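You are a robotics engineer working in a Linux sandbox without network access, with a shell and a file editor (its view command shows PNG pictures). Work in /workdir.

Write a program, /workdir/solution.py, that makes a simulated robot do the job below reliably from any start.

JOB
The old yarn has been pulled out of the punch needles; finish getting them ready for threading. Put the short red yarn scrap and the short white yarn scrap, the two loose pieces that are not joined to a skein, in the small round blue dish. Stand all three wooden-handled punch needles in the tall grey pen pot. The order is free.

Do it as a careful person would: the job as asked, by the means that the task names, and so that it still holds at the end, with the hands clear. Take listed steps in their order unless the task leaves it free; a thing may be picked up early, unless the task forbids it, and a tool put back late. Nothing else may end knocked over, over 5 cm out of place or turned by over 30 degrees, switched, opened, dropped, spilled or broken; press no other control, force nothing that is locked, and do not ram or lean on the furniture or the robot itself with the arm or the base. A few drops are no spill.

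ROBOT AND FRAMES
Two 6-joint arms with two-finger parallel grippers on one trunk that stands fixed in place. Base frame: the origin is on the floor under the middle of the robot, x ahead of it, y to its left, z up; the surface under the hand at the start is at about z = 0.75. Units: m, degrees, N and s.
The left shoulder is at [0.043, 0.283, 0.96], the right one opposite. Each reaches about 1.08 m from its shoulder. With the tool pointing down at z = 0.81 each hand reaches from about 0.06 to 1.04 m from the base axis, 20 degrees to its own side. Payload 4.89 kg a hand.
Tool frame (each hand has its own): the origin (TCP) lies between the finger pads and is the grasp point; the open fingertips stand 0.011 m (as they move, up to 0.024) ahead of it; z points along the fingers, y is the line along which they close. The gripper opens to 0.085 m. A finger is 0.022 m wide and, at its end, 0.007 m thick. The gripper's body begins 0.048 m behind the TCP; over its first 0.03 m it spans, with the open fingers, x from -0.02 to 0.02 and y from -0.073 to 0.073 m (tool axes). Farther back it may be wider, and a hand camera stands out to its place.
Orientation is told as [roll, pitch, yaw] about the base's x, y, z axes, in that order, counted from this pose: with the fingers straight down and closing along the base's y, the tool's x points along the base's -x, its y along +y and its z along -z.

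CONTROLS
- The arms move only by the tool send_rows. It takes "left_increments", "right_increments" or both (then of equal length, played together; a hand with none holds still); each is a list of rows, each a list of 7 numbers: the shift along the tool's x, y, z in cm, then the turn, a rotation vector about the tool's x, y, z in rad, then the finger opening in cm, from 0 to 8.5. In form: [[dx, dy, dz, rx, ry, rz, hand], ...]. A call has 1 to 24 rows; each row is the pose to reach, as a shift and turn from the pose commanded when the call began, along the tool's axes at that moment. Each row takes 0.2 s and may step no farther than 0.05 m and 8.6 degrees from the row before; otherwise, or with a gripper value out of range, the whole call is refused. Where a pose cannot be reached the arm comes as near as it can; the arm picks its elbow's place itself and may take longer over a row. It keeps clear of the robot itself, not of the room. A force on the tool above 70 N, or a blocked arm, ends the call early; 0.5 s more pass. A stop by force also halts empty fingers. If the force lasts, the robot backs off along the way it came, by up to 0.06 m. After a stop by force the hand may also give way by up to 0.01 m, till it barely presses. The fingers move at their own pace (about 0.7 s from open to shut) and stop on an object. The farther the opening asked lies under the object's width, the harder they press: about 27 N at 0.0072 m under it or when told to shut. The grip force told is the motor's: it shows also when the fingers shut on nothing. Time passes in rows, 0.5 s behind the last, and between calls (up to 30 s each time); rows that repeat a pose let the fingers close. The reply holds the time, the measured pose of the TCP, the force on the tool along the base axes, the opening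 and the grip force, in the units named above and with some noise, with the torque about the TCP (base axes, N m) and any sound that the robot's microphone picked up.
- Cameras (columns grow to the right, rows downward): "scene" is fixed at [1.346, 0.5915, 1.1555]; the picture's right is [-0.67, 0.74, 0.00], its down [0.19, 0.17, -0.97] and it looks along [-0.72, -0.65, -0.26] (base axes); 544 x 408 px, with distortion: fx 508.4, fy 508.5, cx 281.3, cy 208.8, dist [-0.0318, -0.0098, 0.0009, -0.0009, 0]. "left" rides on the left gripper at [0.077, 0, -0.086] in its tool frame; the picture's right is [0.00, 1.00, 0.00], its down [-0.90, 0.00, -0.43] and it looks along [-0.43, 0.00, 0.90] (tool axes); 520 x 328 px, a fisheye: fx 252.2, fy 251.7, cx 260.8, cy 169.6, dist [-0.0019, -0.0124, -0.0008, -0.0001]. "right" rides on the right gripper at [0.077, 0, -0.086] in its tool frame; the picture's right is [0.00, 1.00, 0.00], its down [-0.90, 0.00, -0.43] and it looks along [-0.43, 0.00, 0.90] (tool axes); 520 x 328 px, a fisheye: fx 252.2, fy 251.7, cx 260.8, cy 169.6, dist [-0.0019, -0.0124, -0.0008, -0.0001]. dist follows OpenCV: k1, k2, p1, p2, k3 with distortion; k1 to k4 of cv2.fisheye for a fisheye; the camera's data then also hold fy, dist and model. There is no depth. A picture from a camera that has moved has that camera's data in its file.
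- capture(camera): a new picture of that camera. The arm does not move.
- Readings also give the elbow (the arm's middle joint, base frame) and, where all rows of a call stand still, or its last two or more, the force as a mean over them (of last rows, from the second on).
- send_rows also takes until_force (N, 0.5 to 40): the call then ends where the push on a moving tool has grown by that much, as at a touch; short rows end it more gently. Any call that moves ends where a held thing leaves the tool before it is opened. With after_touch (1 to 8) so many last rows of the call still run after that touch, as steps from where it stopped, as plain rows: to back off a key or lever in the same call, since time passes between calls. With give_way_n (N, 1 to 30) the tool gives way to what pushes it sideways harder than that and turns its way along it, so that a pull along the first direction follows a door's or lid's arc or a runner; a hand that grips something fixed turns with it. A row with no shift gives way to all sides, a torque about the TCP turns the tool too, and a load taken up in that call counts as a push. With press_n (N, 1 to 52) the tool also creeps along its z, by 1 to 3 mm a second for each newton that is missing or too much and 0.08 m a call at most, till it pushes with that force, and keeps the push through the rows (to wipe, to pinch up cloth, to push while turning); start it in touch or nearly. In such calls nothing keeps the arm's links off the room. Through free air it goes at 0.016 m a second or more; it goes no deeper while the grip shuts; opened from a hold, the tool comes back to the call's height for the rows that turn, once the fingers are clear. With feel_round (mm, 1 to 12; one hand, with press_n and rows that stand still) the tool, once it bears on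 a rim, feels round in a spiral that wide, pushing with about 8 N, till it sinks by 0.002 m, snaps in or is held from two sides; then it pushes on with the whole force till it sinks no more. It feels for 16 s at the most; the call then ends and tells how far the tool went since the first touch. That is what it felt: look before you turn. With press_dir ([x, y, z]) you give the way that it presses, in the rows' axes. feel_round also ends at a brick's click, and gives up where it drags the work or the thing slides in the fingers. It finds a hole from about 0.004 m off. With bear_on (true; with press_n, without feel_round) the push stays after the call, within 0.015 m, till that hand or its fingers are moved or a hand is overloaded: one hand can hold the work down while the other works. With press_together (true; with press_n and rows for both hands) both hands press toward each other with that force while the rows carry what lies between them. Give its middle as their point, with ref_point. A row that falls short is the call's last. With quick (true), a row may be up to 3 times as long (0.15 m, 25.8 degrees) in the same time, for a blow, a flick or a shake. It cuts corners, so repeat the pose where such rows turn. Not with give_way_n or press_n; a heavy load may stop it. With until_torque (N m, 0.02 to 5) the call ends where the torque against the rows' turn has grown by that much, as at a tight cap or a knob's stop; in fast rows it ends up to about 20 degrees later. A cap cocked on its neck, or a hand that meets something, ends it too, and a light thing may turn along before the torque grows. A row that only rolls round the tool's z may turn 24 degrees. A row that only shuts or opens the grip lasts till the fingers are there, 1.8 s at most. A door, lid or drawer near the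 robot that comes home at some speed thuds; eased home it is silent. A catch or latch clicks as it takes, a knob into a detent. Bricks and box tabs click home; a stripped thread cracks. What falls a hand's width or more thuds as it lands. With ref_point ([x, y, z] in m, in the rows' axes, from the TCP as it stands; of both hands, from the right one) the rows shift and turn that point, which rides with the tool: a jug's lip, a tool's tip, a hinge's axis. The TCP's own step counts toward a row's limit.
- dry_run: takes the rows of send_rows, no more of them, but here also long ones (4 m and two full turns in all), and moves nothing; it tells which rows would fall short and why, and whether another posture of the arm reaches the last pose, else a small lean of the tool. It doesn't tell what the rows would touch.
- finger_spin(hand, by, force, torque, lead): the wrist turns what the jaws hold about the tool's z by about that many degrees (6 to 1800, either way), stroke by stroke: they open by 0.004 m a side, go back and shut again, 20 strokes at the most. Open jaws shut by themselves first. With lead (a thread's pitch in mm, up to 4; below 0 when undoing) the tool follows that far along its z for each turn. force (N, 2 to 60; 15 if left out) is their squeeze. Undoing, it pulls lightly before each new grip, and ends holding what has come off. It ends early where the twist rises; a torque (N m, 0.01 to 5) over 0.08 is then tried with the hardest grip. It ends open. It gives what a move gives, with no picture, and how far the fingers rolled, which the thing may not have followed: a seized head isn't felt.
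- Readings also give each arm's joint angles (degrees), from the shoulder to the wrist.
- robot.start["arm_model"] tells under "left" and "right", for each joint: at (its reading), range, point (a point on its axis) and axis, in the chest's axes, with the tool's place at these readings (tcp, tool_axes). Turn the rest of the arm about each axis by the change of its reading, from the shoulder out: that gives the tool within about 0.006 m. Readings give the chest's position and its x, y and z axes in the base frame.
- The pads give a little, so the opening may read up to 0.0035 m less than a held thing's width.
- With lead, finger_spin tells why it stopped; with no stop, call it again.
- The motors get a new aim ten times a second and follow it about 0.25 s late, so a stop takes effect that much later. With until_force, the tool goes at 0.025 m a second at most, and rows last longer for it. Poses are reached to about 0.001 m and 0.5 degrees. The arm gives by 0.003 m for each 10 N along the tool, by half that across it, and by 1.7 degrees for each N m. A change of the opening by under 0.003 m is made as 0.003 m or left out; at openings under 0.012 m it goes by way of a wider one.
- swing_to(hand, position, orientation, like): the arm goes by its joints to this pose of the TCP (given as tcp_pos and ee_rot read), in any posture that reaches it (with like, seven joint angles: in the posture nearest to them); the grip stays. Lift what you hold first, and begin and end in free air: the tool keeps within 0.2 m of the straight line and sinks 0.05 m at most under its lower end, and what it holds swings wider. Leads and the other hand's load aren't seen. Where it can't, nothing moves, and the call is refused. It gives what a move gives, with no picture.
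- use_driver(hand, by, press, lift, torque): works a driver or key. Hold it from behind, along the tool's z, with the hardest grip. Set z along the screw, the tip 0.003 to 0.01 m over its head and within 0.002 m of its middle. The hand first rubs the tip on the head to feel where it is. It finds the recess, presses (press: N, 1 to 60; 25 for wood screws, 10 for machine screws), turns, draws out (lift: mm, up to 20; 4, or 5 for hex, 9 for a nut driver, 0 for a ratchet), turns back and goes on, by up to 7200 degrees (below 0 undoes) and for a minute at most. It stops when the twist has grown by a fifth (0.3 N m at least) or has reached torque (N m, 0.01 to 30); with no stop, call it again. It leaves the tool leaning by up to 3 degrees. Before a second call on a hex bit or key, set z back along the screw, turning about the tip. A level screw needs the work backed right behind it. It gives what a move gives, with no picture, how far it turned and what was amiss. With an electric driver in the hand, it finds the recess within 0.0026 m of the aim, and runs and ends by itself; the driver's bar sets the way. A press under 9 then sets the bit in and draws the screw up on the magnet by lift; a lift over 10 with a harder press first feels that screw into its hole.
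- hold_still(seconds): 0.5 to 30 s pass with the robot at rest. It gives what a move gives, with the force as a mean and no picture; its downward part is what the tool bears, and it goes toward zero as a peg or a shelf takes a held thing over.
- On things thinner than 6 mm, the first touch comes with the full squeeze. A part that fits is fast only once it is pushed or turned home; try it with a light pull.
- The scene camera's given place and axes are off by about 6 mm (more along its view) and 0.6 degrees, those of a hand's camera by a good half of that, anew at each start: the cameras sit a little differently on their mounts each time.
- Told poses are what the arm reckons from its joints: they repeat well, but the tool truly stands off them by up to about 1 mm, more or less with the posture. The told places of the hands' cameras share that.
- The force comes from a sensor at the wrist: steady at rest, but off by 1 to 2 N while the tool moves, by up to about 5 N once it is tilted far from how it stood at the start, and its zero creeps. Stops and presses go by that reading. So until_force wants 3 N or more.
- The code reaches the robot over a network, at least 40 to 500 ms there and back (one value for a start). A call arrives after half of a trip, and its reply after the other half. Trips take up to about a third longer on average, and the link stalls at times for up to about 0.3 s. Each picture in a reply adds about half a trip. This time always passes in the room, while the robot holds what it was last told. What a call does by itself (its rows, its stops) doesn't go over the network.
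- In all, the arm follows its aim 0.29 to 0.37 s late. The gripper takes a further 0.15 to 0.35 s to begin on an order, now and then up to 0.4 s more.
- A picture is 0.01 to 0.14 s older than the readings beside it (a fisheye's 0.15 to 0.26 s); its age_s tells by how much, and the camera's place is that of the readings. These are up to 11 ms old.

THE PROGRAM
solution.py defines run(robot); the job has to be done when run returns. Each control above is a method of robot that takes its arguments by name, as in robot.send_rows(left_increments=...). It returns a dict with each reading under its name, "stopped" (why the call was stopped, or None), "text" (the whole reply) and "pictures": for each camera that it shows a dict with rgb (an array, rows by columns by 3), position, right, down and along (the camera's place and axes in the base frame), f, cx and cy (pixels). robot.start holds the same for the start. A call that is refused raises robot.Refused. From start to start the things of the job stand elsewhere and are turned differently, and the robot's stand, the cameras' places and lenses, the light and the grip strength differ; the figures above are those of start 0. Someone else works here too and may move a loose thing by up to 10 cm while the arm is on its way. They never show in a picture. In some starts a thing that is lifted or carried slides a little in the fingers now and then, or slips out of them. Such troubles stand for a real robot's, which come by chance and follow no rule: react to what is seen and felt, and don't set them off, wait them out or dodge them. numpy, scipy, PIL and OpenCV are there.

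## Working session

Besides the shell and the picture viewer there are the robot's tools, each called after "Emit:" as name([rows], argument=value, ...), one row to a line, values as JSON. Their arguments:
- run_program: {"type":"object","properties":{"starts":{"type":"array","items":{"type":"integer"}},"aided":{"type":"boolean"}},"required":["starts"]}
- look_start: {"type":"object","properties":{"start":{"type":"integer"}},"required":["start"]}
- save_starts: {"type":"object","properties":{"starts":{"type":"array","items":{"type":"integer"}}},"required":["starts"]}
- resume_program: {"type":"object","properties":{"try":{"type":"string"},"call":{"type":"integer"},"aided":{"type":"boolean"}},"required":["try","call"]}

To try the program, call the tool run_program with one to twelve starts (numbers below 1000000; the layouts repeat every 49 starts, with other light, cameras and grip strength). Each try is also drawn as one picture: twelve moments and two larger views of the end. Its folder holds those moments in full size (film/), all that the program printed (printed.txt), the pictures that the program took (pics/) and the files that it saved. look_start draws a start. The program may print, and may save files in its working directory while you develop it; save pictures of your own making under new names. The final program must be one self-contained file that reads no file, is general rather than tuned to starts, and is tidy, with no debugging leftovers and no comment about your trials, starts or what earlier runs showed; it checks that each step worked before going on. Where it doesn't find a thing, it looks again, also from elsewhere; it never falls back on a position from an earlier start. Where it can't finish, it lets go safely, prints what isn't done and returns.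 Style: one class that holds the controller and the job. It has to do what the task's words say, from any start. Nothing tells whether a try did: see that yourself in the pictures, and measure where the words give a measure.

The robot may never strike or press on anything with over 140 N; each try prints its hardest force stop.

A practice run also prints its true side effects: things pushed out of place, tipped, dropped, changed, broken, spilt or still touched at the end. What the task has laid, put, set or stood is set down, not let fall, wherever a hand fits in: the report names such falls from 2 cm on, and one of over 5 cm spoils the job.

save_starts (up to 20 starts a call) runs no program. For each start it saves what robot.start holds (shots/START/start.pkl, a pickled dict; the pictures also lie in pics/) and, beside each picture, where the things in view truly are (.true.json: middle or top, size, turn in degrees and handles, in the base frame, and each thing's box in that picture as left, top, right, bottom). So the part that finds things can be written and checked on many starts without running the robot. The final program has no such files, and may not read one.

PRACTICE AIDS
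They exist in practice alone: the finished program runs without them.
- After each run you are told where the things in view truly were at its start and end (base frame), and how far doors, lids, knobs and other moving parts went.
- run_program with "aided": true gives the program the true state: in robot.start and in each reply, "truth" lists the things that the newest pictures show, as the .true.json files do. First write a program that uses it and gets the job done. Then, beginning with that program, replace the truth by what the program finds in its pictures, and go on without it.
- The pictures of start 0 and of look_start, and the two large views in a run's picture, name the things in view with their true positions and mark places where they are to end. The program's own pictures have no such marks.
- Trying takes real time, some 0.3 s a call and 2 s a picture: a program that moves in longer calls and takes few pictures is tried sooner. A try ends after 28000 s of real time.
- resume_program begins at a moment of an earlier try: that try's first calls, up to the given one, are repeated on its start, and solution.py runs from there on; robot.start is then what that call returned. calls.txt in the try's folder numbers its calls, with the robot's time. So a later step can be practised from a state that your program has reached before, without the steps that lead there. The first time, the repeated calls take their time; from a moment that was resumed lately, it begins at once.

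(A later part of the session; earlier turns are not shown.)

```bash
cd /workdir/dev; cat src/b_move.py; cat wrap.py
```

```text
class Job:
    """The left arm's controller, its perception and the steps of the job."""

    def __init__(self, robot):
        self.robot = robot
        self.reading = robot.start
        self.foot = np.add(robot.start["arm_model"]["left"]["point"][0], robot.start["chest position"])
        self.pose = self.measured()         # last commanded place and axes of the tool
        self.opening = WIDE
        self.mount = CAMERA
        self.balance = np.ones(3)           # gains that undo the camera's colour cast
        self.overhang = 0.8                 # raised, the hand stays short of this x; cautious until seen
        self.dish = self.pot = None
        self.seen_at = {}                   # where the scraps and needles were last seen
        self.skein_yarn = []                # points of the red yarn that is joined to its skein
        self.lifted = set()                 # colours of the scraps that were picked up
        self.needle = None                  # collar and axis of the held needle, tool frame
        self.taken_from = None              # the tool's pose when it took that needle
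        self.stood = 0
        self.gap = None                     # heading from the pot's middle to the next needle's place
        self.used_gaps = []                 # where a butt was set down, or met something

    # ------------------------------------------------------------------ the arm

    def measured(self, hand="left"):
        axes = Rotation.from_euler("xyz", self.reading[hand + "_ee_rot"], degrees=True).as_matrix()
        return np.array(self.reading[hand + "_tcp_pos"], float), axes @ FINGERS_DOWN

    def width(self):
        return self.reading["left_gripper_width"]

    def arm_heading(self, point):
        """The heading of the arm's plane when its wrist is over a point."""
        return bearing(point - self.foot) + np.degrees(np.arcsin(min(1, 0.134 / apart(point, self.foot))))

    def wrist(self, place, pointing):
        """The forearm's end, the middle wrist joint and that joint's axis."""
        flange = place - 0.242 * pointing
        sideways = level(self.arm_heading(flange) + 90)
        axis = unit(np.cross(pointing, sideways))
        middle = flange - 0.1 * axis
        return middle + 0.134 * sideways, middle, axis

    def twist(self, place, axes):
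        axis = self.wrist(place, axes[:, 2])[2]
        return np.degrees(np.arctan2(axis @ axes[:, 1], -axis @ axes[:, 0]))

    def twisted(self, place, pointing, twist):
        """Tool axes from where the fingers point and the twist of the last joint."""
        x = -turn(pointing, twist) @ self.wrist(place, pointing)[2]
        return np.column_stack([x, np.cross(pointing, x), pointing])

    def balls(self, place, axes, opening):
        """Middles and radii of balls that cover the hand, the wrist and a held needle."""
        half = opening / 2
        finger = ((half + 0.004, 0.012, 0.012), (half + 0.01, -0.02, 0.015),
                  (0.035 + half / 2, -0.055, 0.02), (0.05, -0.085, 0.02))
        hand = [(0, side * y, z, radius) for side in (-1, 1) for y, z, radius in finger]
        hand += [(0, 0, -0.07, 0.022), (0.08, 0, -0.09, 0.02), (-0.042, 0, -0.087, 0.02), (-0.042, 0, -0.104, 0.02)]
        hand += [(0, 0, z, 0.04) for z in np.linspace(-0.125, -0.26, 5)]
        if self.needle:
            hand += [(*self.needle[0] + self.needle[1] * along, 0.015) for along in (0, 0.04, 0.08)]
        hand = np.array(hand)
        forearm, middle, _ = self.wrist(place, axes[:, 2])
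        return (np.vstack([place + hand[:, :3] @ axes.T, np.linspace(forearm, middle, 3)]),
                np.r_[hand[:, 3], 0.05, 0.05, 0.05])

    def intrusion(self, middles, radii, margin):
        """How far, along x, the balls reach into the room that is left to the phone holder."""
        under = np.maximum(OVERHANG_HEIGHT - middles[:, 2], 0)
        reach = np.sqrt(np.maximum((radii + margin) ** 2 - under ** 2, 0))
        return (middles[:, 0] + reach - self.overhang)[reach > 0].max(initial=0)

    def fits(self, place, axes, opening):
        """Whether the arm reaches a pose, with its forearm over the clutter and clear of the holder."""
        forearm = self.wrist(place, axes[:, 2])[0]
        return (np.linalg.norm(forearm - self.foot) < REACH and forearm[2] > 0.89
                and abs(self.twist(place, axes)) <= TWIST_LIMIT
                and self.intrusion(*self.balls(place, axes, opening), 0) == 0)

    def fits_on_table(self, place, axes, opening):
        """As fits, and the hand also misses the dish and the pot."""
        middles, radii = self.balls(place, axes, opening)
        for foot, radius, top in ((self.dish, DISH_RADIUS, DISH_RIM), (self.pot, POT_RADIUS + 0.01, 0.9)):
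            beside = np.maximum(apart(middles, foot) - radius, 0)
            if (np.hypot(beside, np.maximum(middles[:, 2] - top, 0)) < radii + 0.002).any():
                return False
        return self.fits(place, axes, opening)

    def move(self, way=(), step=0.04, swing=8.0, rest=0, opening=None, touch=None):
        """Go through poses. With touch (N), stop at a push that hard; tells whether the end was reached."""
        self.opening = self.opening if opening is None else opening
        place, axes = self.pose
        rows = []
        for next_place, next_axes in way:
            shift, spin = next_place - place, Rotation.from_matrix(axes.T @ next_axes).as_rotvec()
            count = int(np.ceil(max(np.linalg.norm(shift) / step, np.degrees(np.linalg.norm(spin)) / swing, 1)))
            rows += [(place + shift * part, axes @ Rotation.from_rotvec(spin * part).as_matrix())
                     for part in np.arange(1, count + 1) / count]
            place, axes = next_place, next_axes
        rows += [(place, axes)] * rest
        for first in range(0, len(rows), 24):
            (place, axes), call = self.pose, rows[first:first + 24]
            increments = [np.r_[axes.T @ (p - place) * 100, Rotation.from_matrix(axes.T @ a).as_rotvec(),
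                                self.opening * 100].tolist() for p, a in call]
            guard = {"until_force": touch} if touch else {}
            self.reading = self.robot.send_rows(left_increments=increments, **guard)
            (place, axes), stopped = self.measured(), self.reading["stopped"]
            short = np.linalg.norm(place - call[-1][0])
            askew = np.degrees(Rotation.from_matrix(axes.T @ call[-1][1]).magnitude())
            self.pose = (place, axes) if stopped or short > 0.002 or askew > 0.5 else call[-1]
            if stopped and touch:
                return False
            if stopped or short > 0.008:
                raise RuntimeError(stopped or "the hand fell short of its aim")
        return True

    def set_fingers(self, opening):
        self.move(opening=opening, rest=3)

    def shift(self, by, **manner):
        return self.move([(self.pose[0] + by, self.pose[1])], **manner)

    def travel(self, place, axes, opening=None, step=0.04):
        """Go to a pose over the things on the table, short of the holder and within the wrist's range."""
        start, start_axes = self.pose
        twists = self.twist(start, start_axes), self.twist(place, axes)
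        sweep = abs(twists[1] - twists[0]) + np.degrees(np.arccos(np.clip(start_axes[:, 2] @ axes[:, 2], -1, 1)))
        way = []
        for part in np.linspace(0, 1, 2 + int(max(np.linalg.norm(place - start) / 0.03, sweep / 7))):
            point = start + (place - start) * part
            pointing = unit(start_axes[:, 2] * (1 - part) + axes[:, 2] * part)
            turned = self.twisted(point, pointing, np.interp(part, (0, 1), twists))
            middles, radii = self.balls(point, turned, max(self.opening, opening or 0))
            over_needles = apart(middles, self.pot) < radii + 0.075 if self.stood else False
            lift = UP * (np.where(over_needles, 0.905, CLEAR_HEIGHT) + radii - middles[:, 2]).max(initial=0)
            way.append((point + lift - (self.intrusion(middles + lift, radii, 0.02), 0, 0), turned))
        self.move(way + [(place, axes)], step=step, rest=2, opening=opening)

    def park_right_hand(self):
        place, axes = self.measured("right")
        shift = axes.T @ (np.array([0.5, -0.47, 1.12]) - place) * 100
        rows = [[*(shift * part).tolist(), 0, 0, 0, WIDE * 100] for part in np.linspace(0, 1, 16)]
        self.reading = self.robot.send_rows(right_increments=rows)

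    def look(self):
        return self.develop(self.robot.capture(camera="left")["pictures"]["left"])

    def view(self, target, height):
        """Take a picture of a point from above, leaning no more than reach and the holder ask for."""
        target = np.array(target)
        heading = self.arm_heading(target) + 18
        if self.needle:
            target = target + level(heading - 90) * 0.08
        opening = self.opening if self.needle else WIDE
        for lean in range(10, 66, 5):
            axes = aim(heading, lean, 180)
            place = target + height * (UP - level(heading) * np.tan(np.radians(0.85 * (lean - 10)))) - axes @ CAMERA
            if self.fits(place + level(heading) * 0.025 + UP * 0.01, axes, opening):
                break
        self.travel(place, axes, opening)
        return self.look()



import pickle, inspect, time
np.set_printoptions(precision=4, suppress=True)
class Dev(Job):
    def __init__(s, robot):
        super().__init__(robot); s.data=[]; s.T={}; s.note(robot.start.get('truth',[]),'start'); s.log=[]
    def note(s,truth,tag):
        for n in set(t['name'] for t in truth):
            new=[t for t in truth if t['name']==n]
            if n=='punch needle':
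                new=sorted({t['size'][0]:t for t in s.T.get(n,[])+new}.values(),key=lambda t:t['size'][0])
            for a,b in zip(s.T.get(n,[]),new):
                d=np.subtract(b['centre'],a['centre'])
                if n!='yarn skein' and np.linalg.norm(d)>0.004 and abs(d[2])<0.002 and b['centre'][2]<0.805: print('MOVED',n,a['centre'],b['centre'],a.get('yaw'),b.get('yaw'),'t',s.reading['t'],len(s.data),tag)
            s.T[n]=new
    def look(s):
        r=s.robot.capture(camera='left'); p=r['pictures']['left']
        tag='/'.join(f.function for f in inspect.stack(0)[1:5] if f.function not in('view','look','repeat','run','inspect','<module>'))
        s.note(r.get('truth',[]),tag)
        s.data.append(dict({k:v for k,v in p.items() if k!='rgb'},tag=tag,truth=dict(s.T),pose=s.measured(),width=s.width(),hand='left',mount=s.mount,needle=s.needle,pot=s.pot,dish=s.dish,stood=s.stood,t=s.reading['t']))
        return s.develop(p)
    def move(s,*a,**k):
        try: return super().move(*a,**k)
        finally:
            r=s.reading; s.log.append((inspect.stack(0)[1].function,{k:v for k,v in r.items() if k not in('pictures','text','truth')}))
            ex=[(k,r[k]) for k in r if k not in s.robot.start and not any(w in k for w in('mean force','joints allow','stops so far','stopped in','hardest press'))]
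            if ex: print('t',r['t'],ex)
def run(robot):
    j=Dev(robot)
    try: j.run()
    finally: pickle.dump(j.data,open('data.pkl','wb')); pickle.dump(j.log,open('log.pkl','wb'))
def _hold(s,picture,*a):
    old=s.needle
    try: return Job.check_hold(s,picture,*a)
    finally:
        if s.needle is not old: print('t',s.reading['t'],'refit',s.quality)
Dev.check_hold=_hold
```

```bash
cd /workdir/dev; cat src/c_see.py
```

```text
    # ------------------------------------------------------------------ pictures

    def develop(self, raw):
        """A picture's true viewpoint and its colour layers, blank where the hand hides the room."""
        place, axes = self.measured()
        picture = dict(raw, position=place + axes @ self.mount, tool=axes,
                       axes=np.column_stack([raw["right"], raw["down"], raw["along"]]))
        red, green, blue = cv2.split(cv2.GaussianBlur(np.float32(raw["rgb"] * self.balance), None, 0.7))
        hidden = cv2.dilate(cv2.erode(np.uint8(red + green + blue < 30), disc(5)), disc(11))
        half = self.width() / 2
        tip = np.interp(half, [0.018, WIDE / 2], [0.024, 0.011])
        finger = [(y, z) for y in (half - 0.002, half + 0.016) for z in (tip - 0.045, tip + 0.001)]
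        links = [(half - 0.004, tip - 0.04), (half + 0.04, tip - 0.04), (0, -0.075), (0.075, -0.075)]
        for side, (depth, outline) in itertools.product((-1, 1), ((0.013, finger), (0.021, links))):
            corners = np.array([(x, side * y, z) for x in (-depth, depth) for y, z in outline])
            pixels = np.int32(self.project(picture, place + corners @ axes.T))
            cv2.fillConvexPoly(hidden, cv2.convexHull(pixels), 1)
        red = np.where(hidden, np.float32("nan"), red + 1)
        picture.update(red=red, pale=green / red, cool=blue / red, warm=(green - blue) / red)
        return picture

    @staticmethod
    def project(picture, points):
        """The pixels of base-frame points in a fisheye picture."""
        local = np.float32((points - picture["position"]) @ picture["axes"])
        off_axis = np.hypot(local[..., 0], local[..., 1]) + 1e-9
        angle = np.arctan2(off_axis, local[..., 2])
        scale = angle * np.polyval(np.float32([*picture["dist"][::-1], 1]), angle ** 2) / off_axis
        return np.float32(np.stack([picture["cx"] + picture["f"] * scale * local[..., 0],
                                    picture["cy"] + picture["fy"] * scale * local[..., 1]], -1))

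    def sample(self, picture, layer, points):
        """A layer's values at base-frame points; not a number where they are not seen."""
        pixels = self.project(picture, points)
        rows = pixels.reshape(len(pixels), -1, 2)
        values = cv2.remap(picture[layer], rows, None, cv2.INTER_LINEAR, borderValue=np.nan)
        return values.reshape(pixels.shape[:-1])

    def contrast(self, picture, layer, inner, outer, cap):
        """By how much a layer is higher at inner points than at their outer partners, from -1 to 1."""
        step = self.sample(picture, layer, inner) - self.sample(picture, layer, outer)
        return np.nan_to_num(np.clip(step / cap, -1, 1))

    @staticmethod
    def find_balance(picture):
        """The gains that give the picture's bright, colourless things their usual tint."""
        pixels = cv2.GaussianBlur(np.float32(picture["rgb"]), None, 1).reshape(-1, 3)
        pixels = pixels[(pixels[:, 2] > np.percentile(pixels[:, 2], 80)) & (pixels.max(1) < 250)]
        return np.array([1, 0.96, 0.92]) / np.median(pixels / pixels[:, :1], 0)

    def find_mount(self, pictures):
        """How far the camera sits from where it is thought to, by the outline of the open fingers."""
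        place, axes = self.measured()
        orange = np.max([np.float32(p["rgb"][..., 0]) - p["rgb"][..., 2] for p in pictures], 0)
        picture = dict(pictures[-1], orange=cv2.GaussianBlur(orange, None, 1.0))
        corners = np.array([(0.011, 0.0495, -0.002), (0.011, 0.0495, 0.008), (0.011, 0.0425, 0.008),
                            (-0.011, 0.0425, 0.008), (-0.011, 0.0425, -0.023)])
        points, inward = [], []
        for side in (-1, 1):
            outline = corners * (1, side, 1)
            for start, end in zip(outline, outline[1:]):
                points += list(np.linspace(start, end, 8)[1:-1])
                inward += [unit(np.cross(end - start, start - CAMERA)) * side * 0.0008] * 6

        def score(shifts):
            seen = place + (np.array(points) - shifts[:, None]) @ axes.T
            gap = np.array(inward) @ axes.T
            return self.contrast(picture, "orange", seen - gap, seen + gap, 150).mean(1)

        shift, quality = peak(score, (0, 0, 0), (0.012, 0.012, 0.016), (0.001, 0.001, 0.001))
        self.quality = quality
        return shift if quality > 0.15 else None

    # ------------------------------------------------------------------ finding things in a picture

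    def find_edge(self, picture):
        """The x of the table's far edge."""
        line = lattice((0, 0.1, TABLE), (0, 0.25, 0), (1, 0.01, 1))

        def score(places):
            points = places[:, None] + line
            return self.contrast(picture, "warm", points - (0.006, 0, 0), points + (0.006, 0, 0), 0.25).mean(1)

        place, quality = peak(score, (1.1, 0, 0), (0.25, 0, 0), (0.003, 1, 1))
        self.quality = quality
        return place[0] if quality > 0.25 else None

    def find_dish(self, picture, near, span):
        """The dish's foot: a round pale thing with a blue line along its rim."""
        def outline(places):
            wall, rim, outside = (places[:, None] + ring(DISH_RADIUS + gap, DISH_RIM) for gap in (-0.01, -0.003, 0.003))
            return np.minimum(self.contrast(picture, "cool", rim, outside, 0.5),
                              self.contrast(picture, "cool", wall, outside, 0.4)).mean(1)

        def lining(places):
            places = places[:, None]
            return self.contrast(picture, "cool", places + ring(DISH_RADIUS - 0.0015, DISH_RIM),
                                 places + ring(DISH_RADIUS - 0.007, DISH_RIM), 0.2).mean(1)

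        place, quality = peak(lambda p: outline(p) + lining(p) / 3, at(near, 0), (span, span, 0), (0.003, 0.003, 1))
        self.quality = outline(place[None])[0], lining(place[None])[0]
        return at(place, TABLE) if quality > 0.7 else None

    def find_pot(self, picture, near, span):
        """The pot's foot: a thin grey hoop high over a grey disc."""
        picture = dict(picture, grey=np.minimum(picture["cool"], 0.95))

        def hoop(places):
            rim, inside, outside = (places[:, None] + ring(POT_RADIUS + gap, POT_RIM - 0.003)
                                    for gap in (-0.0005, -0.009, 0.006))
            return np.minimum(self.contrast(picture, "grey", rim, inside, 0.15),
                              self.contrast(picture, "grey", rim, outside, 0.4)).mean(1)

        def foot(places):
            inside, outside = (places[:, None] + ring(POT_RADIUS + gap, TABLE + 0.004) for gap in (-0.003, 0.003))
            return self.contrast(picture, "grey", inside, outside, 0.4).mean(1)

        place, quality = peak(lambda p: hoop(p) + foot(p) / 2, at(near, 0), (span, span, 0), (0.0025, 0.0025, 1))
        self.quality = hoop(place[None])[0], foot(place[None])[0]
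        return at(place, TABLE) if quality > 0.45 else None

    def needle_match(self, picture, collars, axes, gap):
        """How well wooden handles with these collars and axes fit a picture, up to 1."""
        along = np.arange(HANDLE[0, 0], HANDLE[-1, 0], gap * 1.5)
        radius = np.interp(along, *HANDLE.T)[:, None]
        middles = collars[:, None] + axes[:, None] * along[:, None]
        across = unit(np.cross(axes, collars - picture["position"]))[:, None]
        sides = [self.contrast(picture, "pale", middles + side * across * (radius - gap),
                               middles + side * across * (radius + gap), 0.16).mean(1) for side in (-1, 1)]
        return (sides[0] + sides[1] + np.minimum(*sides)) / 3

    def top_view(self, picture, layers, height, step):
        """Layers of a picture laid out on a level plane over the work area, and that plane's points."""
        points = lattice((0.72, 0.08, height), (0.48, 0.42, 0), (step, step, 1))
        points = points.reshape(2 * round(0.48 / step) + 1, -1, 3)
        return points, [self.sample(picture, layer, points) for layer in layers]

    def find_needles(self, picture):
        """The needles that lie on the table, each as its collar and the heading of its handle."""
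        points, (pale, warm) = self.top_view(picture, ("pale", "warm"), NEEDLE_AXIS, 0.003)
        paler = cv2.morphologyEx(np.nan_to_num(pale, nan=1), cv2.MORPH_TOPHAT, disc(15))
        bellies = points[cv2.erode(np.uint8((paler > 0.07) & (warm > 0.1)), disc(3)) > 0]
        guesses = []
        for heading in range(0, 360, 6) if len(bellies) else ():
            collars = bellies - level(heading) * 0.03
            scores = self.needle_match(picture, collars, np.tile(level(heading), (len(collars), 1)), 0.003)
            guesses += [(s, *c, heading) for s, c in zip(scores[scores > 0.3], collars[scores > 0.3])]

        def score(poses):
            return self.needle_match(picture, poses[:, :3], level(poses[:, 3]), 0.0015)

        fits, tried = [], []
        for _, *pose in sorted(guesses, reverse=True):
            if len(tried) < 12 and all(apart(pose, other) > 0.015 for other in tried):
                tried.append(pose)
                fits.append(peak(score, pose, (0.0045, 0.0045, 0, 6), (0.0015, 0.0015, 1, 2)))
        needles, taken = [], np.zeros((0, 3))
        self.quality = []
        for pose, quality in sorted(fits, key=lambda fit: -fit[1]):
            spine = np.linspace(pose[:3], pose[:3] + level(pose[3]) * BUTT, 12)
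            wooden = (self.sample(picture, "warm", spine) > 0.12) & (self.sample(picture, "pale", spine) > 0.65)
            if quality > 0.45 and wooden.mean() > 0.7 and gap_to(spine, taken).min() > 0.012:
                needles.append((pose[:3], pose[3]))
                taken = np.vstack([taken, spine])
                self.quality.append(quality)
        return needles

    def find_yarn(self, picture, colour):
        """The thin strands of a colour on the table, longest first.

        Each comes as its length, its points, and whether it is loose: seen whole, on bare table
        and away from any skein.
        """
        step = 0.00125
        points, layers = self.top_view(picture, ("red", "pale", "cool", "warm"), TABLE + 0.003, step)
        unseen = np.pad(np.isnan(layers[0])[1:-1, 1:-1], 1, constant_values=True)
        red, pale, cool, warm = (np.where(unseen, np.nanmedian(layer), layer) for layer in layers)
        cooler = cool - cv2.morphologyEx(median(cool, 9), cv2.MORPH_OPEN, np.ones((41, 41)))
        whitish = (cooler > 0.12) & (warm < 0.26)
        bulk = opened((whitish | (warm < 0.15)) & ~unseen, 13)
        shade = red / median(red, 21)
        if colour == "red":
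            tint = pale / median(pale, 21)
            yarn = (shade * tint < 0.85) & (tint < 0.95)
            sure = tint < np.minimum(0.92, shade ** 0.35)
        else:
            yarn = whitish & (shade > 0.75)
            sure = (shade > 0.88) & (median(warm, 21) - warm > 0.25 * cooler)
        yarn &= ~grown(bulk, 7) & ~unseen
        needles = [c + level(h) * d for c, h in self.find_needles(picture) for d in np.arange(-0.035, BUTT, 0.005)]
        yarn[yarn] = gap_to(points[yarn], needles) > 0.017
        if colour == "red":
            yarn[yarn] = gap_to(points[yarn], self.skein_yarn) > 0.009
        if self.pot is not None:
            yarn[yarn] = apart(raised(picture, points[yarn], POT_RIM), self.pot) > POT_RADIUS + 0.008
        bound = grown(unseen | (bulk & (pale < 0.45)), 15)
        bare = cv2.blur(np.float32((whitish | (warm < 0.2)) & ~grown(yarn, 5)), (21, 21)) < 0.1
        labels, _ = ndimage.label(grown(yarn, 5))
        strands = []
        for number, box in enumerate(ndimage.find_objects(labels), 1):
            patch = labels[box] == number
            mine = patch & yarn[box]
            if sure[box][mine].sum() > max(15, 0.4 * mine.sum()):
                outlines, _ = cv2.findContours(np.uint8(patch), cv2.RETR_LIST, cv2.CHAIN_APPROX_NONE)
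                length = step * sum(cv2.arcLength(line, True) for line in outlines) / 2
                loose = bare[box][mine].mean() > 0.5 and not bound[box][mine].any()
                strands.append((length, points[box][mine], loose))
        self.debug = yarn, bulk
        return sorted(strands, key=lambda strand: -strand[0])

    def find_scrap(self, picture, colour):
        """The points of a short loose piece of yarn."""
        return next((points for length, points, loose in self.find_yarn(picture, colour)
                     if loose and 0.11 < length < 0.33), None)

    def find_overhang(self, picture, colour):
        """The points of yarn that hangs out of the dish, in a picture from above the dish."""
        for length, points, _ in self.find_yarn(picture, colour):
            if length > 0.015 and apart(raised(picture, points, DISH_RIM), self.dish).min() < DISH_RADIUS + 0.007:
                return points
        return None

    def dish_holds(self, picture, colour):
        """Whether yarn lies in the dish: red shows by its colour, white as lines on the smooth floor."""
        floor = lattice(at(self.dish, TABLE + 0.008), (0.05, 0.05, 0), (0.001, 0.001, 1)).reshape(101, 101, 3)
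        inside = apart(floor, self.dish) < DISH_RADIUS - 0.008
        if colour == "red":
            return (self.sample(picture, "pale", floor)[inside] < 0.6).mean() > 0.02
        lines = cv2.morphologyEx(np.log(self.sample(picture, "red", floor)), cv2.MORPH_TOPHAT, disc(9))
        return np.percentile(lines[inside], 98) > 0.055

    def yarn_hangs(self, picture, colour):
        """Whether yarn of a colour runs out from between the fingertips."""
        place, axes = self.measured()
        patch = place + lattice((0.023, 0, 0.028), (0.007, 0.02, 0), (0.001, 0.0005, 1)).reshape(15, -1, 3) @ axes.T
        if colour == "red":
            yarn = self.sample(picture, "pale", patch) < 0.42
        else:
            yarn = (self.sample(picture, "cool", patch) > 0.56) & (self.sample(picture, "pale", patch) > 0.72)
        return (yarn.sum(1) >= 4).mean() > 0.5

    def find_held_needle(self, picture):
        """The held needle's collar and axis in the tool frame, by the rims of its collar and butt."""
        place, axes = self.measured()
        collar, axis = self.needle
        rims = [(0.015, angle, 0.002 * np.sign(level(angle)[1])) for angle in (*range(-55, 46, 10), *range(135, 236, 10))]
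        rims += [(0.0125, angle, BUTT) for angle in range(0, 181, 10)]
        radius, angle, along = np.array(rims).T[..., None]

        def slid(slides):
            pitch = np.arctan2(axis[0], axis[2]) + np.radians(slides[:, 2])
            turned = np.stack([np.sin(pitch), 0 * pitch, np.cos(pitch)], -1)
            return collar + (turned - axis) * GRIP + np.insert(slides[:, :2], 1, 0, axis=1), turned

        def score(slides):
            collars, turned = (part[:, None] for part in slid(slides))
            spokes = np.cos(np.radians(angle)) * (0, 1, 0) + np.sin(np.radians(angle)) * np.cross((0, 1, 0), turned)
            inner, outer = (place + (collars + turned * along + spokes * (radius + gap)) @ axes.T for gap in (-0.0015, 0.0015))
            edges = abs(self.contrast(picture, "pale", inner, outer, 0.25))
            return edges.mean(1) - 0.008 * np.linalg.norm(slides * (1000, 1000, 0.3), axis=1)

        slide, quality = peak(score, (0, 0, -20), (0.012, 0.012, 36), (0.002, 0.002, 1))
        self.quality = np.r_[slide * (1000, 1000, 1), quality, score(np.zeros((1, 3)))]
        return tuple(part[0] for part in slid(slide[None])) if quality > 0.25 else None

    def behind_rim(self, picture):
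        """Whether the pot's grey rim is seen to cross in front of the held needle's handle."""
        place, axes = self.measured()
        spine = place + np.linspace(self.needle[0], butt_of(*self.needle), 44)[:-8] @ axes.T
        return (self.sample(picture, "warm", spine) < 0.13).sum() >= 2

    def read_pot(self, picture):
        """How many needles stand in the pot, and the heading from its middle to the roomiest gap."""
        pale, cool, warm = picture["pale"], picture["cool"], picture["warm"]
        table = (warm > 0.22) & (cool < 0.5)
        yellow = cv2.GaussianBlur(pale - 0.55 * cool, None, 1)
        wood = (yellow > np.nanmedian(yellow[table]) + 0.014) & (pale > np.median(pale[table]) + 0.1) & (warm > 0.08)
        picture = dict(picture, wood=np.float32(~opened(~opened(wood, 7), 9)))
        mouth = lattice((0, 0, 0), (POT_RADIUS, POT_RADIUS, 0), (0.002, 0.002, 1))
        mouth = mouth[apart(mouth, UP) < POT_RADIUS - 0.003]
        filled = self.sample(picture, "wood", at(self.pot, POT_RIM) + mouth).mean()
        at_least, at_most = np.searchsorted([0.08, 0.37, 0.53], filled), np.searchsorted([0.03, 0.25, 0.42], filled)
        headings = np.arange(0, 360, 5)
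        gaps = level(headings) * 0.02
        collars = self.sample(picture, "wood", at(self.pot, POT_RIM - 0.008) + gaps[:, None] + mouth / 2).mean(1)
        butts = sum(np.maximum(1 - apart(gaps, level(used) * 0.02) / 0.028, 0) for used in self.used_gaps)
        self.quality = filled
        return int(np.clip(self.stood, at_least, at_most)), headings[np.argmin(collars + 0.8 * butts)]

    def find_room(self, picture):
        """The middle of the widest bare patch of table."""
        points, (warm, cool) = self.top_view(picture, ("warm", "cool"), TABLE, 0.003)
        bare = np.pad((warm > 0.2) & (cool < 0.55), 1)
        room = ndimage.distance_transform_edt(bare)[1:-1, 1:-1] * 0.003
        room = np.minimum(room, gap_to(points, self.skein_yarn))
        return points[np.unravel_index(room.argmax(), room.shape)]
```

```bash
cd /workdir/dev; cat src/d_job.py
```

```text
    # ------------------------------------------------------------------ looking around

    def search(self, name, find, near):
        """Look over the table, nearest places first, until find(picture, place) sees its thing."""
        for lookout in sorted(LOOKOUTS, key=lambda place: apart(place, near)):
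            found = find(self.view(lookout, 0.33), lookout)
            if found is not None:
                return found
        raise LookupError(f"{name} is not to be seen")

    def inspect(self, name, find, foot, height):
        """Where a vessel stands now, and a close picture into it."""
        for _ in range(4):
            if foot is not None:
                picture = self.view(at(foot, height), 0.22)
                found = find(picture, foot, 0.13)
                if found is not None and apart(found, foot) < 0.02:
                    return found, picture
            if foot is None or found is None:
                near = self.pose[0] if foot is None else foot
                found = self.search(name, lambda seen, place: find(seen, place, 0.2), near)
            foot = found
        raise LookupError(f"{name} cannot be made out")

    def inspect_dish(self):
        self.dish, picture = self.inspect("the dish", self.find_dish, self.dish, DISH_RIM - 0.02)
        return picture

    def inspect_pot(self):
        self.pot, picture = self.inspect("the pen pot", self.find_pot, self.pot, POT_RIM - 0.02)
        self.stood, self.gap = self.read_pot(picture)

    def calibrate(self):
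        """Find the camera's colour cast, how it sits on its mount, and the table's far edge."""
        above = self.view((0.52, 0.02, TABLE), 0.4)
        for place, heading in (((0.68, 0.05, 1.03), -8), ((0.72, 0.12, 1.0), 0), ((0.72, -0.02, 1.0), -5)):
            self.travel(np.array(place), aim(heading, 45, 180))
            ahead = self.look()
            self.balance, shift = self.find_balance(ahead), self.find_mount([above, ahead])
            if shift is not None:
                self.mount = self.mount + shift
                edge = self.find_edge(self.develop(ahead))
                if edge is not None:
                    self.overhang = edge - OVERHANG_DEPTH
                    return
        raise LookupError("the fingers and the table's edge cannot be made out")

    def survey(self):
        """Note roughly where the things of the job are, and which red yarn is joined to its skein."""
        self.calibrate()
        far, near = self.look(), self.view((0.52, 0.02, TABLE), 0.4)
        self.pot = self.find_pot(far, (0.9, 0.1), 0.25)
        dishes = [self.find_dish(picture, (0.65, 0.0), 0.25) for picture in (near, far)]
        self.dish = next((dish for dish in dishes if dish is not None), None)
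        needles = self.find_needles(far)
        if needles:
            self.seen_at["needle"] = np.mean([collar + level(heading) * 0.03 for collar, heading in needles], 0)
        scraps = {colour: self.find_scrap(near, colour) for colour in COLOURS}
        self.seen_at.update({colour: scrap.mean(0) for colour, scrap in scraps.items() if scrap is not None})
        if scraps["red"] is not None:
            strands = [points for picture in (near, far) for length, points, _ in self.find_yarn(picture, "red")
                       if length > 0.07 and np.median(gap_to(points, scraps["red"])) > 0.02]
            self.skein_yarn = [point for points in strands for point in points]
        return True

    # ------------------------------------------------------------------ the yarn

    def stow_scrap(self, colour):
        """Have one go at a scrap; true once it is seen to lie wholly in the dish."""
        near = self.seen_at.get(colour, self.pose[0])
        scrap = self.find_scrap(self.view(at(near, TABLE), 0.3), colour)
        if scrap is None and colour in self.lifted:
            picture = self.inspect_dish()
            scrap = self.find_overhang(picture, colour)
            if scrap is None and self.dish_holds(picture, colour):
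                return True
        if scrap is None:
            scrap = self.search(f"the {colour} scrap", lambda seen, _: self.find_scrap(seen, colour), near)
        self.seen_at[colour] = scrap.mean(0)
        if self.dish is None:
            self.inspect_dish()
        self.lift_scrap(colour, scrap)
        self.coil_scrap(colour)
        return False

    def pinch_pose(self, scrap, end):
        """The tool's pose over the yarn near one end, with the camera's side toward the rest of it."""
        tip = apart(scrap, end) < 0.025
        place = at(scrap[tip].mean(0), TABLE + 0.036)
        outward = at(place - self.dish, 0)
        place += unit(outward) * max(0, DISH_RADIUS + 0.022 - np.linalg.norm(outward))
        rest = scrap[~tip].mean(0) if (~tip).sum() > 30 else self.dish
        twist = self.twist(place, aim(bearing(rest - place), 0, 180))
        return place, self.twisted(place, -UP, np.clip(twist, 4 - TWIST_LIMIT, TWIST_LIMIT - 4))

    def lift_scrap(self, colour, scrap):
        """Pinch a scrap at its freer end and draw it up."""
        one = scrap[apart(scrap, scrap.mean(0)).argmax()]
        ends = np.array([one, scrap[apart(scrap, one).argmax()]])
        vessels = [foot for foot in (self.dish, self.pot) if foot is not None]
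        end = ends[np.minimum(gap_to(ends, vessels), 3 * gap_to(ends, self.skein_yarn)).argmax()]
        place, axes = self.pinch_pose(scrap, end)
        ahead = axes[:, 0]
        self.travel(at(place + ahead * 0.02, 0.85), axes, WIDE)
        seen = [point for _, points, _ in self.find_yarn(self.look(), colour) for point in points]
        expected = scrap[apart(scrap, end) < 0.06]
        if np.percentile(gap_to(expected, seen), 80) > 0.006:
            raise RuntimeError(f"the {colour} scrap no longer lies where it was seen")
        self.move([(place, axes)], step=0.02, rest=2, opening=0.035)
        self.shift(UP * -0.018, step=0.002, touch=3.5)
        self.shift(UP * 0.0012)
        self.set_fingers(0)
        if self.width() > 0.003:
            self.set_fingers(0.035)
            raise RuntimeError("the fingers shut on something thicker than yarn")
        self.lifted.add(colour)
        self.move([(place + ahead * 0.03 + UP * 0.05, axes), (at(place + ahead * 0.05, 0.99), axes)], step=0.02, rest=2)
        if not self.yarn_hangs(self.look(), colour):
            raise RuntimeError(f"the {colour} scrap did not come up")

    def coil_scrap(self, colour):
        """Hang the held scrap over the dish and lower it in a spiral, so that it coils up inside."""
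        twist = self.twist(*self.pose)
        for _ in range(4):
            heading = bearing(self.twisted(at(self.dish, 0.99), -UP, np.clip(twist, -165, 165))[:, 0])
            self.travel(at(self.dish - level(heading) * 0.04, 0.99), aim(heading, 0, 180), step=0.02)
            picture = self.look()
            if not self.yarn_hangs(picture, colour):
                raise RuntimeError(f"the {colour} scrap has left the fingers")
            aimed_at, self.dish = self.dish, self.find_dish(picture, self.dish, 0.13)
            if self.dish is None:
                self.dish = self.find_dish_while_carrying(aimed_at, twist)
            if apart(self.dish, aimed_at) < 0.015:
                break
        else:
            raise RuntimeError("the dish cannot be made out")
        spiral = [(heading + np.sign(twist) * angle, radius, height) for angle, radius, height in SPIRAL]
        self.move([(at(self.dish - level(toward) * radius, height), aim(toward, 0, 180))
                   for toward, radius, height in spiral], step=0.012)
        self.set_fingers(0.018)
        self.shift(UP * 0.07, step=0.015)

    def find_dish_while_carrying(self, near, twist):
        """Look for the dish from around a point, with the fingers still pointing down."""
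        for heading in range(0, 360, 60):
            place = at(near + level(heading) * 0.09, 1.02)
            axes = self.twisted(place, -UP, twist)
            place[0] -= self.intrusion(*self.balls(place, axes, 0), 0.02)
            self.travel(place, axes, step=0.02)
            dish = self.find_dish(self.look(), near, 0.16)
            if dish is not None:
                return dish
        raise LookupError("the dish is not to be seen")

    # ------------------------------------------------------------------ the needles

    def stand_needle(self):
        """Have one go at a needle; true once all are seen to stand in the pot."""
        before = self.pot
        self.inspect_pot()
        confirmed = bool(self.needle) and apart(before, self.pot) < 0.006
        if not self.needle:
            near = self.seen_at.get("needle", self.pose[0])
            needle = self.choose_needle(self.view(at(near, TABLE), 0.26))
            if needle is None and self.stood == NEEDLES:
                return True
            if needle is None:
                needle = self.search("a needle", lambda seen, _: self.choose_needle(seen), near)
            self.take_needle(*needle)
        if self.needle:
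            self.insert_needle(confirmed)
        return False

    def choose_needle(self, picture):
        """Of the needles lying in view the one nearest the pot, and rather one whose shaft can be reached."""
        needles = [needle for needle in self.find_needles(picture) if apart(needle[0], self.pot) > POT_RADIUS]
        return min(needles, key=lambda n: apart(n[0], self.pot) + (self.shaft_pose(*n) is None), default=None)

    def shaft_pose(self, collar, heading):
        """The tool's pose that holds a lying needle's shaft, leaning toward its handle, if there is one."""
        axis = unit(level(heading) - UP * 0.022)
        for tilt in (0, 6, -6, 12, -12, 18, -18):
            axes = turn(axis, tilt) @ aim(heading, 35, 180)
            place = collar - axis * GRIP - axes[:, 2] * 0.0155 + UP * abs(tilt) * 0.00025
            if self.fits_on_table(place, axes, 0.024):
                return place, axes
        return None

    def take_needle(self, collar, heading):
        """Pick a needle up by its shaft; one that lies awkwardly is laid straight instead."""
        pose = self.shaft_pose(collar, heading)
        if pose:
            self.travel(pose[0] + UP * 0.045 - level(heading) * 0.005, pose[1], 0.024)
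            collar, heading = self.confirm_needle(collar, heading)
            pose = self.shaft_pose(collar, heading)
        if pose:
            place, axes = pose
            self.move([(place - level(heading) * 0.004 + UP * 0.008, axes), pose], step=0.005, touch=5)
        if not pose or np.linalg.norm(self.pose[0] - pose[0]) > 0.005:
            self.straighten_needle(collar, heading)
            return
        self.set_fingers(0)
        if not 0.0015 < self.width() < 0.007:
            self.set_fingers(0.024)
            raise RuntimeError("the fingers missed the needle's shaft")
        place, axes = self.taken_from = self.pose
        self.needle = axes.T @ (collar - place), axes.T @ unit(level(heading) - UP * 0.022)
        self.shift(UP * 0.03, step=0.01)

    def confirm_needle(self, collar, heading):
        """A last close look at the needle under the hand."""
        for seen, toward in self.find_needles(self.look()):
            if apart(seen, collar) < 0.01 and level(toward) @ level(heading) > 0.98:
                return seen, toward
        raise RuntimeError("the needle no longer lies where it was seen")

    def straighten_needle(self, collar, heading):
        """Carry a needle by its handle to a bare place and lay it there with its tip toward the arm."""
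        room = at(self.find_room(self.view((0.5, 0.05, TABLE), 0.33)), NEEDLE_AXIS)
        swing = turn(UP, self.arm_heading(room) + 25 - heading)
        belly = collar + level(heading) * 0.03
        for lean, veer, side in itertools.product(range(0, 41, 5), (0, 30, -30, 60, -60, 90, -90), (1, -1)):
            pointing = aim(self.arm_heading(belly) + veer, lean)[:, 2]
            closing = unit(np.cross(pointing, level(heading) * side))
            axes = np.column_stack([np.cross(closing, pointing), closing, pointing])
            offset = pointing * (0.014 * abs(closing[2]) + 0.003 * abs(axes[2, 0]) + 0.0125)
            if self.fits_on_table(belly - offset, axes, 0.03) and self.fits_on_table(room - swing @ offset, swing @ axes, 0.03):
                break
        else:
            raise RuntimeError("a needle lies where the hand does not fit")
        self.travel(belly - offset - pointing * 0.06, axes, 0.06)
        self.confirm_needle(collar, heading)
        self.set_fingers(0.029)
        self.move([(belly - offset, axes)], step=0.005, touch=5)
        self.set_fingers(0.008)
        if self.width() < 0.011:
            self.set_fingers(0.029)
            raise RuntimeError("the fingers missed the needle's handle")
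        self.seen_at["needle"] = room
        place = room + swing @ (self.pose[0] - belly)
        self.shift(UP * 0.03, step=0.01)
        self.travel(place + UP * 0.02, swing @ axes, step=0.02)
        self.shift(UP * -0.022, step=0.003, touch=3.5)
        self.set_fingers(0.035)

    def holding(self, butt, heading, slant):
        """The tool's pose that puts the held needle's butt at a point, its tip slanting back from a heading."""
        axis = self.needle[1]
        axes = aim(heading, np.degrees(np.arctan2(axis[0], axis[2])) + slant)
        return butt - axes @ butt_of(*self.needle), axes

    def way_into_pot(self, heading):
        """Poses that bring the held needle over the pot and down to its floor, if the arm can take them.

        A needle cannot stand free. The first is set against the far wall, to lean across the pot;
        the others then stand upright in the gaps beside it.
        """
        ahead = level(heading)
        entry, seat = self.pot, self.pot + ahead * 0.02
        if self.stood:
            entry = self.pot + level(self.gap) * 0.0195
            seat = entry + ahead * np.interp(level(self.gap) @ ahead, (-1, 0.2), (0.012, 0))
        way = [(entry - ahead * 0.09, 0.895, 24), (entry - ahead * 0.02, 0.885, 26), (entry, 0.862, 24)]
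        way += [(entry + (seat - entry) * part, height, slant) for part, height, slant in DESCENT]
        choices = [[self.holding(at(butt, height), heading, slant + more) for more in range(9 if self.stood else 16)]
                   for butt, height, slant in way]
        way = [next((pose for pose in poses if self.fits(*pose, 0.016)), None) for poses in choices]
        return None if None in way else way

    def check_hold(self, picture, tolerance, heading):
        """The way into the pot for the needle as it is seen to sit in the fingers."""
        held = self.find_held_needle(picture)
        if held and np.linalg.norm(butt_of(*held) - butt_of(*self.needle)) > tolerance:
            self.needle = held
        way = self.way_into_pot(heading)
        if held is None or way is None:
            self.lay_needle_back()
            raise RuntimeError("the needle cannot be stood in the pot as it is held")
        return way

    def insert_needle(self, confirmed):
        """Turn the held needle upright, lower it until it touches the pot's floor, and let go.

        The pot has to be made out on the way, unless a second close look has just confirmed its place.
        """
        heading = bearing(self.pot - self.foot) + 12
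        self.travel(*self.holding(at(self.pot - level(heading) * 0.15 + level(heading - 90) * 0.07, 0.895), heading, -18))
        picture = self.look()
        way = self.check_hold(picture, 0.02, heading)
        pot = self.find_pot(picture, self.pot, 0.13)
        if not (confirmed if pot is None else apart(pot, self.pot) < 0.01):
            raise RuntimeError("the pen pot no longer stands where it was seen")
        self.move(way[:2], step=0.02, rest=2)
        way = self.check_hold(self.look(), 0.006, heading)
        if self.move(way[1:-1], step=0.005, swing=3, touch=3.5):
            self.move(way[-1:], step=0.002, touch=3.5)
        self.used_gaps.append(self.gap if self.stood else heading)
        place, axes = self.pose
        deep = (place + axes @ butt_of(*self.needle))[2] < TABLE + 0.035
        if not (deep and (confirmed or self.behind_rim(self.look()))):
            self.move([pose for pose in way[::-1] if pose[0][2] > place[2]], step=0.01)
            raise RuntimeError("the needle did not get into the pot")
        self.set_fingers(0.016)
        self.needle, self.stood = None, self.stood + 1
        back = place - axes[:, 2] * 0.03
        self.move([(back, axes), (back - level(heading) * 0.05, axes)], step=0.012)

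    def lay_needle_back(self):
        """Put the held needle down where it was taken; if it droops, the table turns it level again."""
        place, axes = self.taken_from
        axis = axes @ self.needle[1]
        ahead, length = unit(at(axes[:, 2], 0)), GRIP + BUTT
        droop = np.arctan2(-axis[2], axis @ ahead)
        arc = [(place + length * (ahead * (1 - np.cos(angle)) + UP * np.sin(angle)), axes)
               for angle in np.linspace(max(droop, 0), 0, 6)]
        self.travel(arc[0][0] + UP * 0.03, axes)
        self.move(arc, step=0.005, touch=12)
        self.set_fingers(0.024)
        self.needle = None

    # ------------------------------------------------------------------ the job

    def repeat(self, step, times, *arguments):
        """Run a step until it tells that its work is done, beginning afresh after each mishap."""
        for _ in range(times):
            try:
                if step(*arguments):
                    return True
            except (RuntimeError, self.robot.Refused) as mishap:
                print(f"Trying again: {mishap}")
                if self.width() < 0.0015:
                    self.needle = None
            except LookupError as missing:
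                print(f"Giving up: {missing}")
                break
        return False

    def withdraw(self):
        """Put down whatever is still held and take the hand clear."""
        if self.needle:
            self.lay_needle_back()
        self.travel(np.array([0.5, 0.2, 1.1]), aim(10, 0, 180), WIDE)
        return True

    def run(self):
        self.park_right_hand()
        ready = self.repeat(self.survey, 2)
        undone = [f"the {colour} scrap is not in the dish" for colour in COLOURS
                  if not (ready and self.repeat(self.stow_scrap, 8, colour))]
        if not (ready and self.repeat(self.stand_needle, 18)):
            undone.append(f"{self.stood} of {NEEDLES} needles are seen to stand in the pen pot")
        self.repeat(self.withdraw, 3)
        print("Not done: " + "; ".join(undone) if undone else "Done: scraps in the dish, needles in the pen pot.")


def run(robot):
    Job(robot).run()
```

```bash
cd /workdir/dev; cat off.py; cat t18.py; ls /workdir; ls /workdir/runs 2>/dev/null | tail -50
```

```text
from common import *
import time,sys
np.set_printoptions(suppress=True,linewidth=200,precision=2)
ns={}
exec(open('/workdir/dev/src/a_head.py').read()+''.join(open('/workdir/dev/src/'+f).read() for f in('b_move.py','c_see.py','d_job.py')),ns)
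globals().update({k:v for k,v in ns.items() if not k.startswith('__')})
class Off(Job):
    def __init__(s): s.mount=CAMERA; s.balance=np.ones(3); s.dish=s.pot=s.needle=None; s.skein_yarn=[]; s.used_gaps=[]; s.foot=np.array([.06,.42,.96]); s.stood=0
    def measured(s): return s.e['pose']
    def width(s): return s.e['width']
    def pic(s,e): s.e=e; return s.develop(dict(e,rgb=rgb(e)))
def runs(g):
    D=data(g)
    try: C=pickle.load(open('/workdir/dev/mount.pkl','rb'))
    except Exception: C={}
    for r in sorted(set(e['run'] for e in D)):
        es=[e for e in D if e['run']==r]; j=Off()
        if 'mount' in es[-1]: j.mount=es[-1]['mount']
        elif r in C: j.mount=C[r]
        else:
            j.mount=j.mount+j.find_mount([j.pic(e) for e in es[:2]]); C[r]=j.mount; pickle.dump(C,open('/workdir/dev/mount.pkl','wb'))
        j.balance=j.find_balance(dict(rgb=rgb(es[1])))
        j.bias=np.mean([e['pose'][0]+e['pose'][1]@CAMERA-e['position'] for e in es if e['hand']=='left'],0)
        yield r,j,es
def stat(n,v):
    v=np.array(v,float); print(n,len(v),'mean',v.mean(0),'sd',v.std(0),'min',v.min(0),'max',v.max(0))
from off import *
ims=[]
def outline(j,p,c,a,col,im):
    P,R=j.measured()
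    for rad,al in((.015,0),(.013,.084),(.0125,BUTT)):
        t=np.radians(np.arange(0,360,8))[:,None]; q=c+a*al+rad*(np.cos(t)*(0,1,0)+np.sin(t)*np.cross((0,1,0),a))
        for u,v in j.project(p,P+q@R.T): cv2.circle(im,(int((u-222+.5)*2.4),int((v+.5)*2.4)),0,col,1)
for g,t in(('010_start105',151),('010_start108',257.9),('010_start109',151.3),('012_start116',148.7),('012_start116',198),('017_start257',163.3),('017_start119',263.2),('017_start119',210.4)):
    for r,j,es in runs(g):
        k=[i for i,e in enumerate(es) if e['t']<t+.2][-1]
        for e in es[k-1:k+1]:
            p=j.pic(e); j.needle=e['needle']; h=j.find_held_needle(p)
            im=cv2.resize(p['rgb'][:205,222:302],None,fx=2.4,fy=2.4,interpolation=cv2.INTER_CUBIC)
            outline(j,p,*j.needle,(0,0,255),im); outline(j,p,*h,(0,200,0),im); ims.append(label(im,r[9:]+' %.1f'%j.quality[2]))
save('a.png',grid(ims,8))
dev
pics
runs
shots
solution.py
start0
view
008_start65
008_start70
008_start71
008_start75
008_start76
008_start78
009_start100
009_start98
010_start101
010_start102
010_start103
010_start104
010_start105
010_start106
010_start107
010_start108
010_start109
010_start110
010_start111
010_start99
011_start100
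011_start110
011_start112
011_start113
011_start114
011_start115
011_start70
011_start99
012_start116
012_start117
012_start118
012_start119
012_start120
012_start121
012_start122
012_start123
012_start124
012_start148
012_start150
012_start155
017_start119
017_start122
017_start199
017_start203
017_start205
017_start257
017_start260
017_start297
017_start346
017_start354
```

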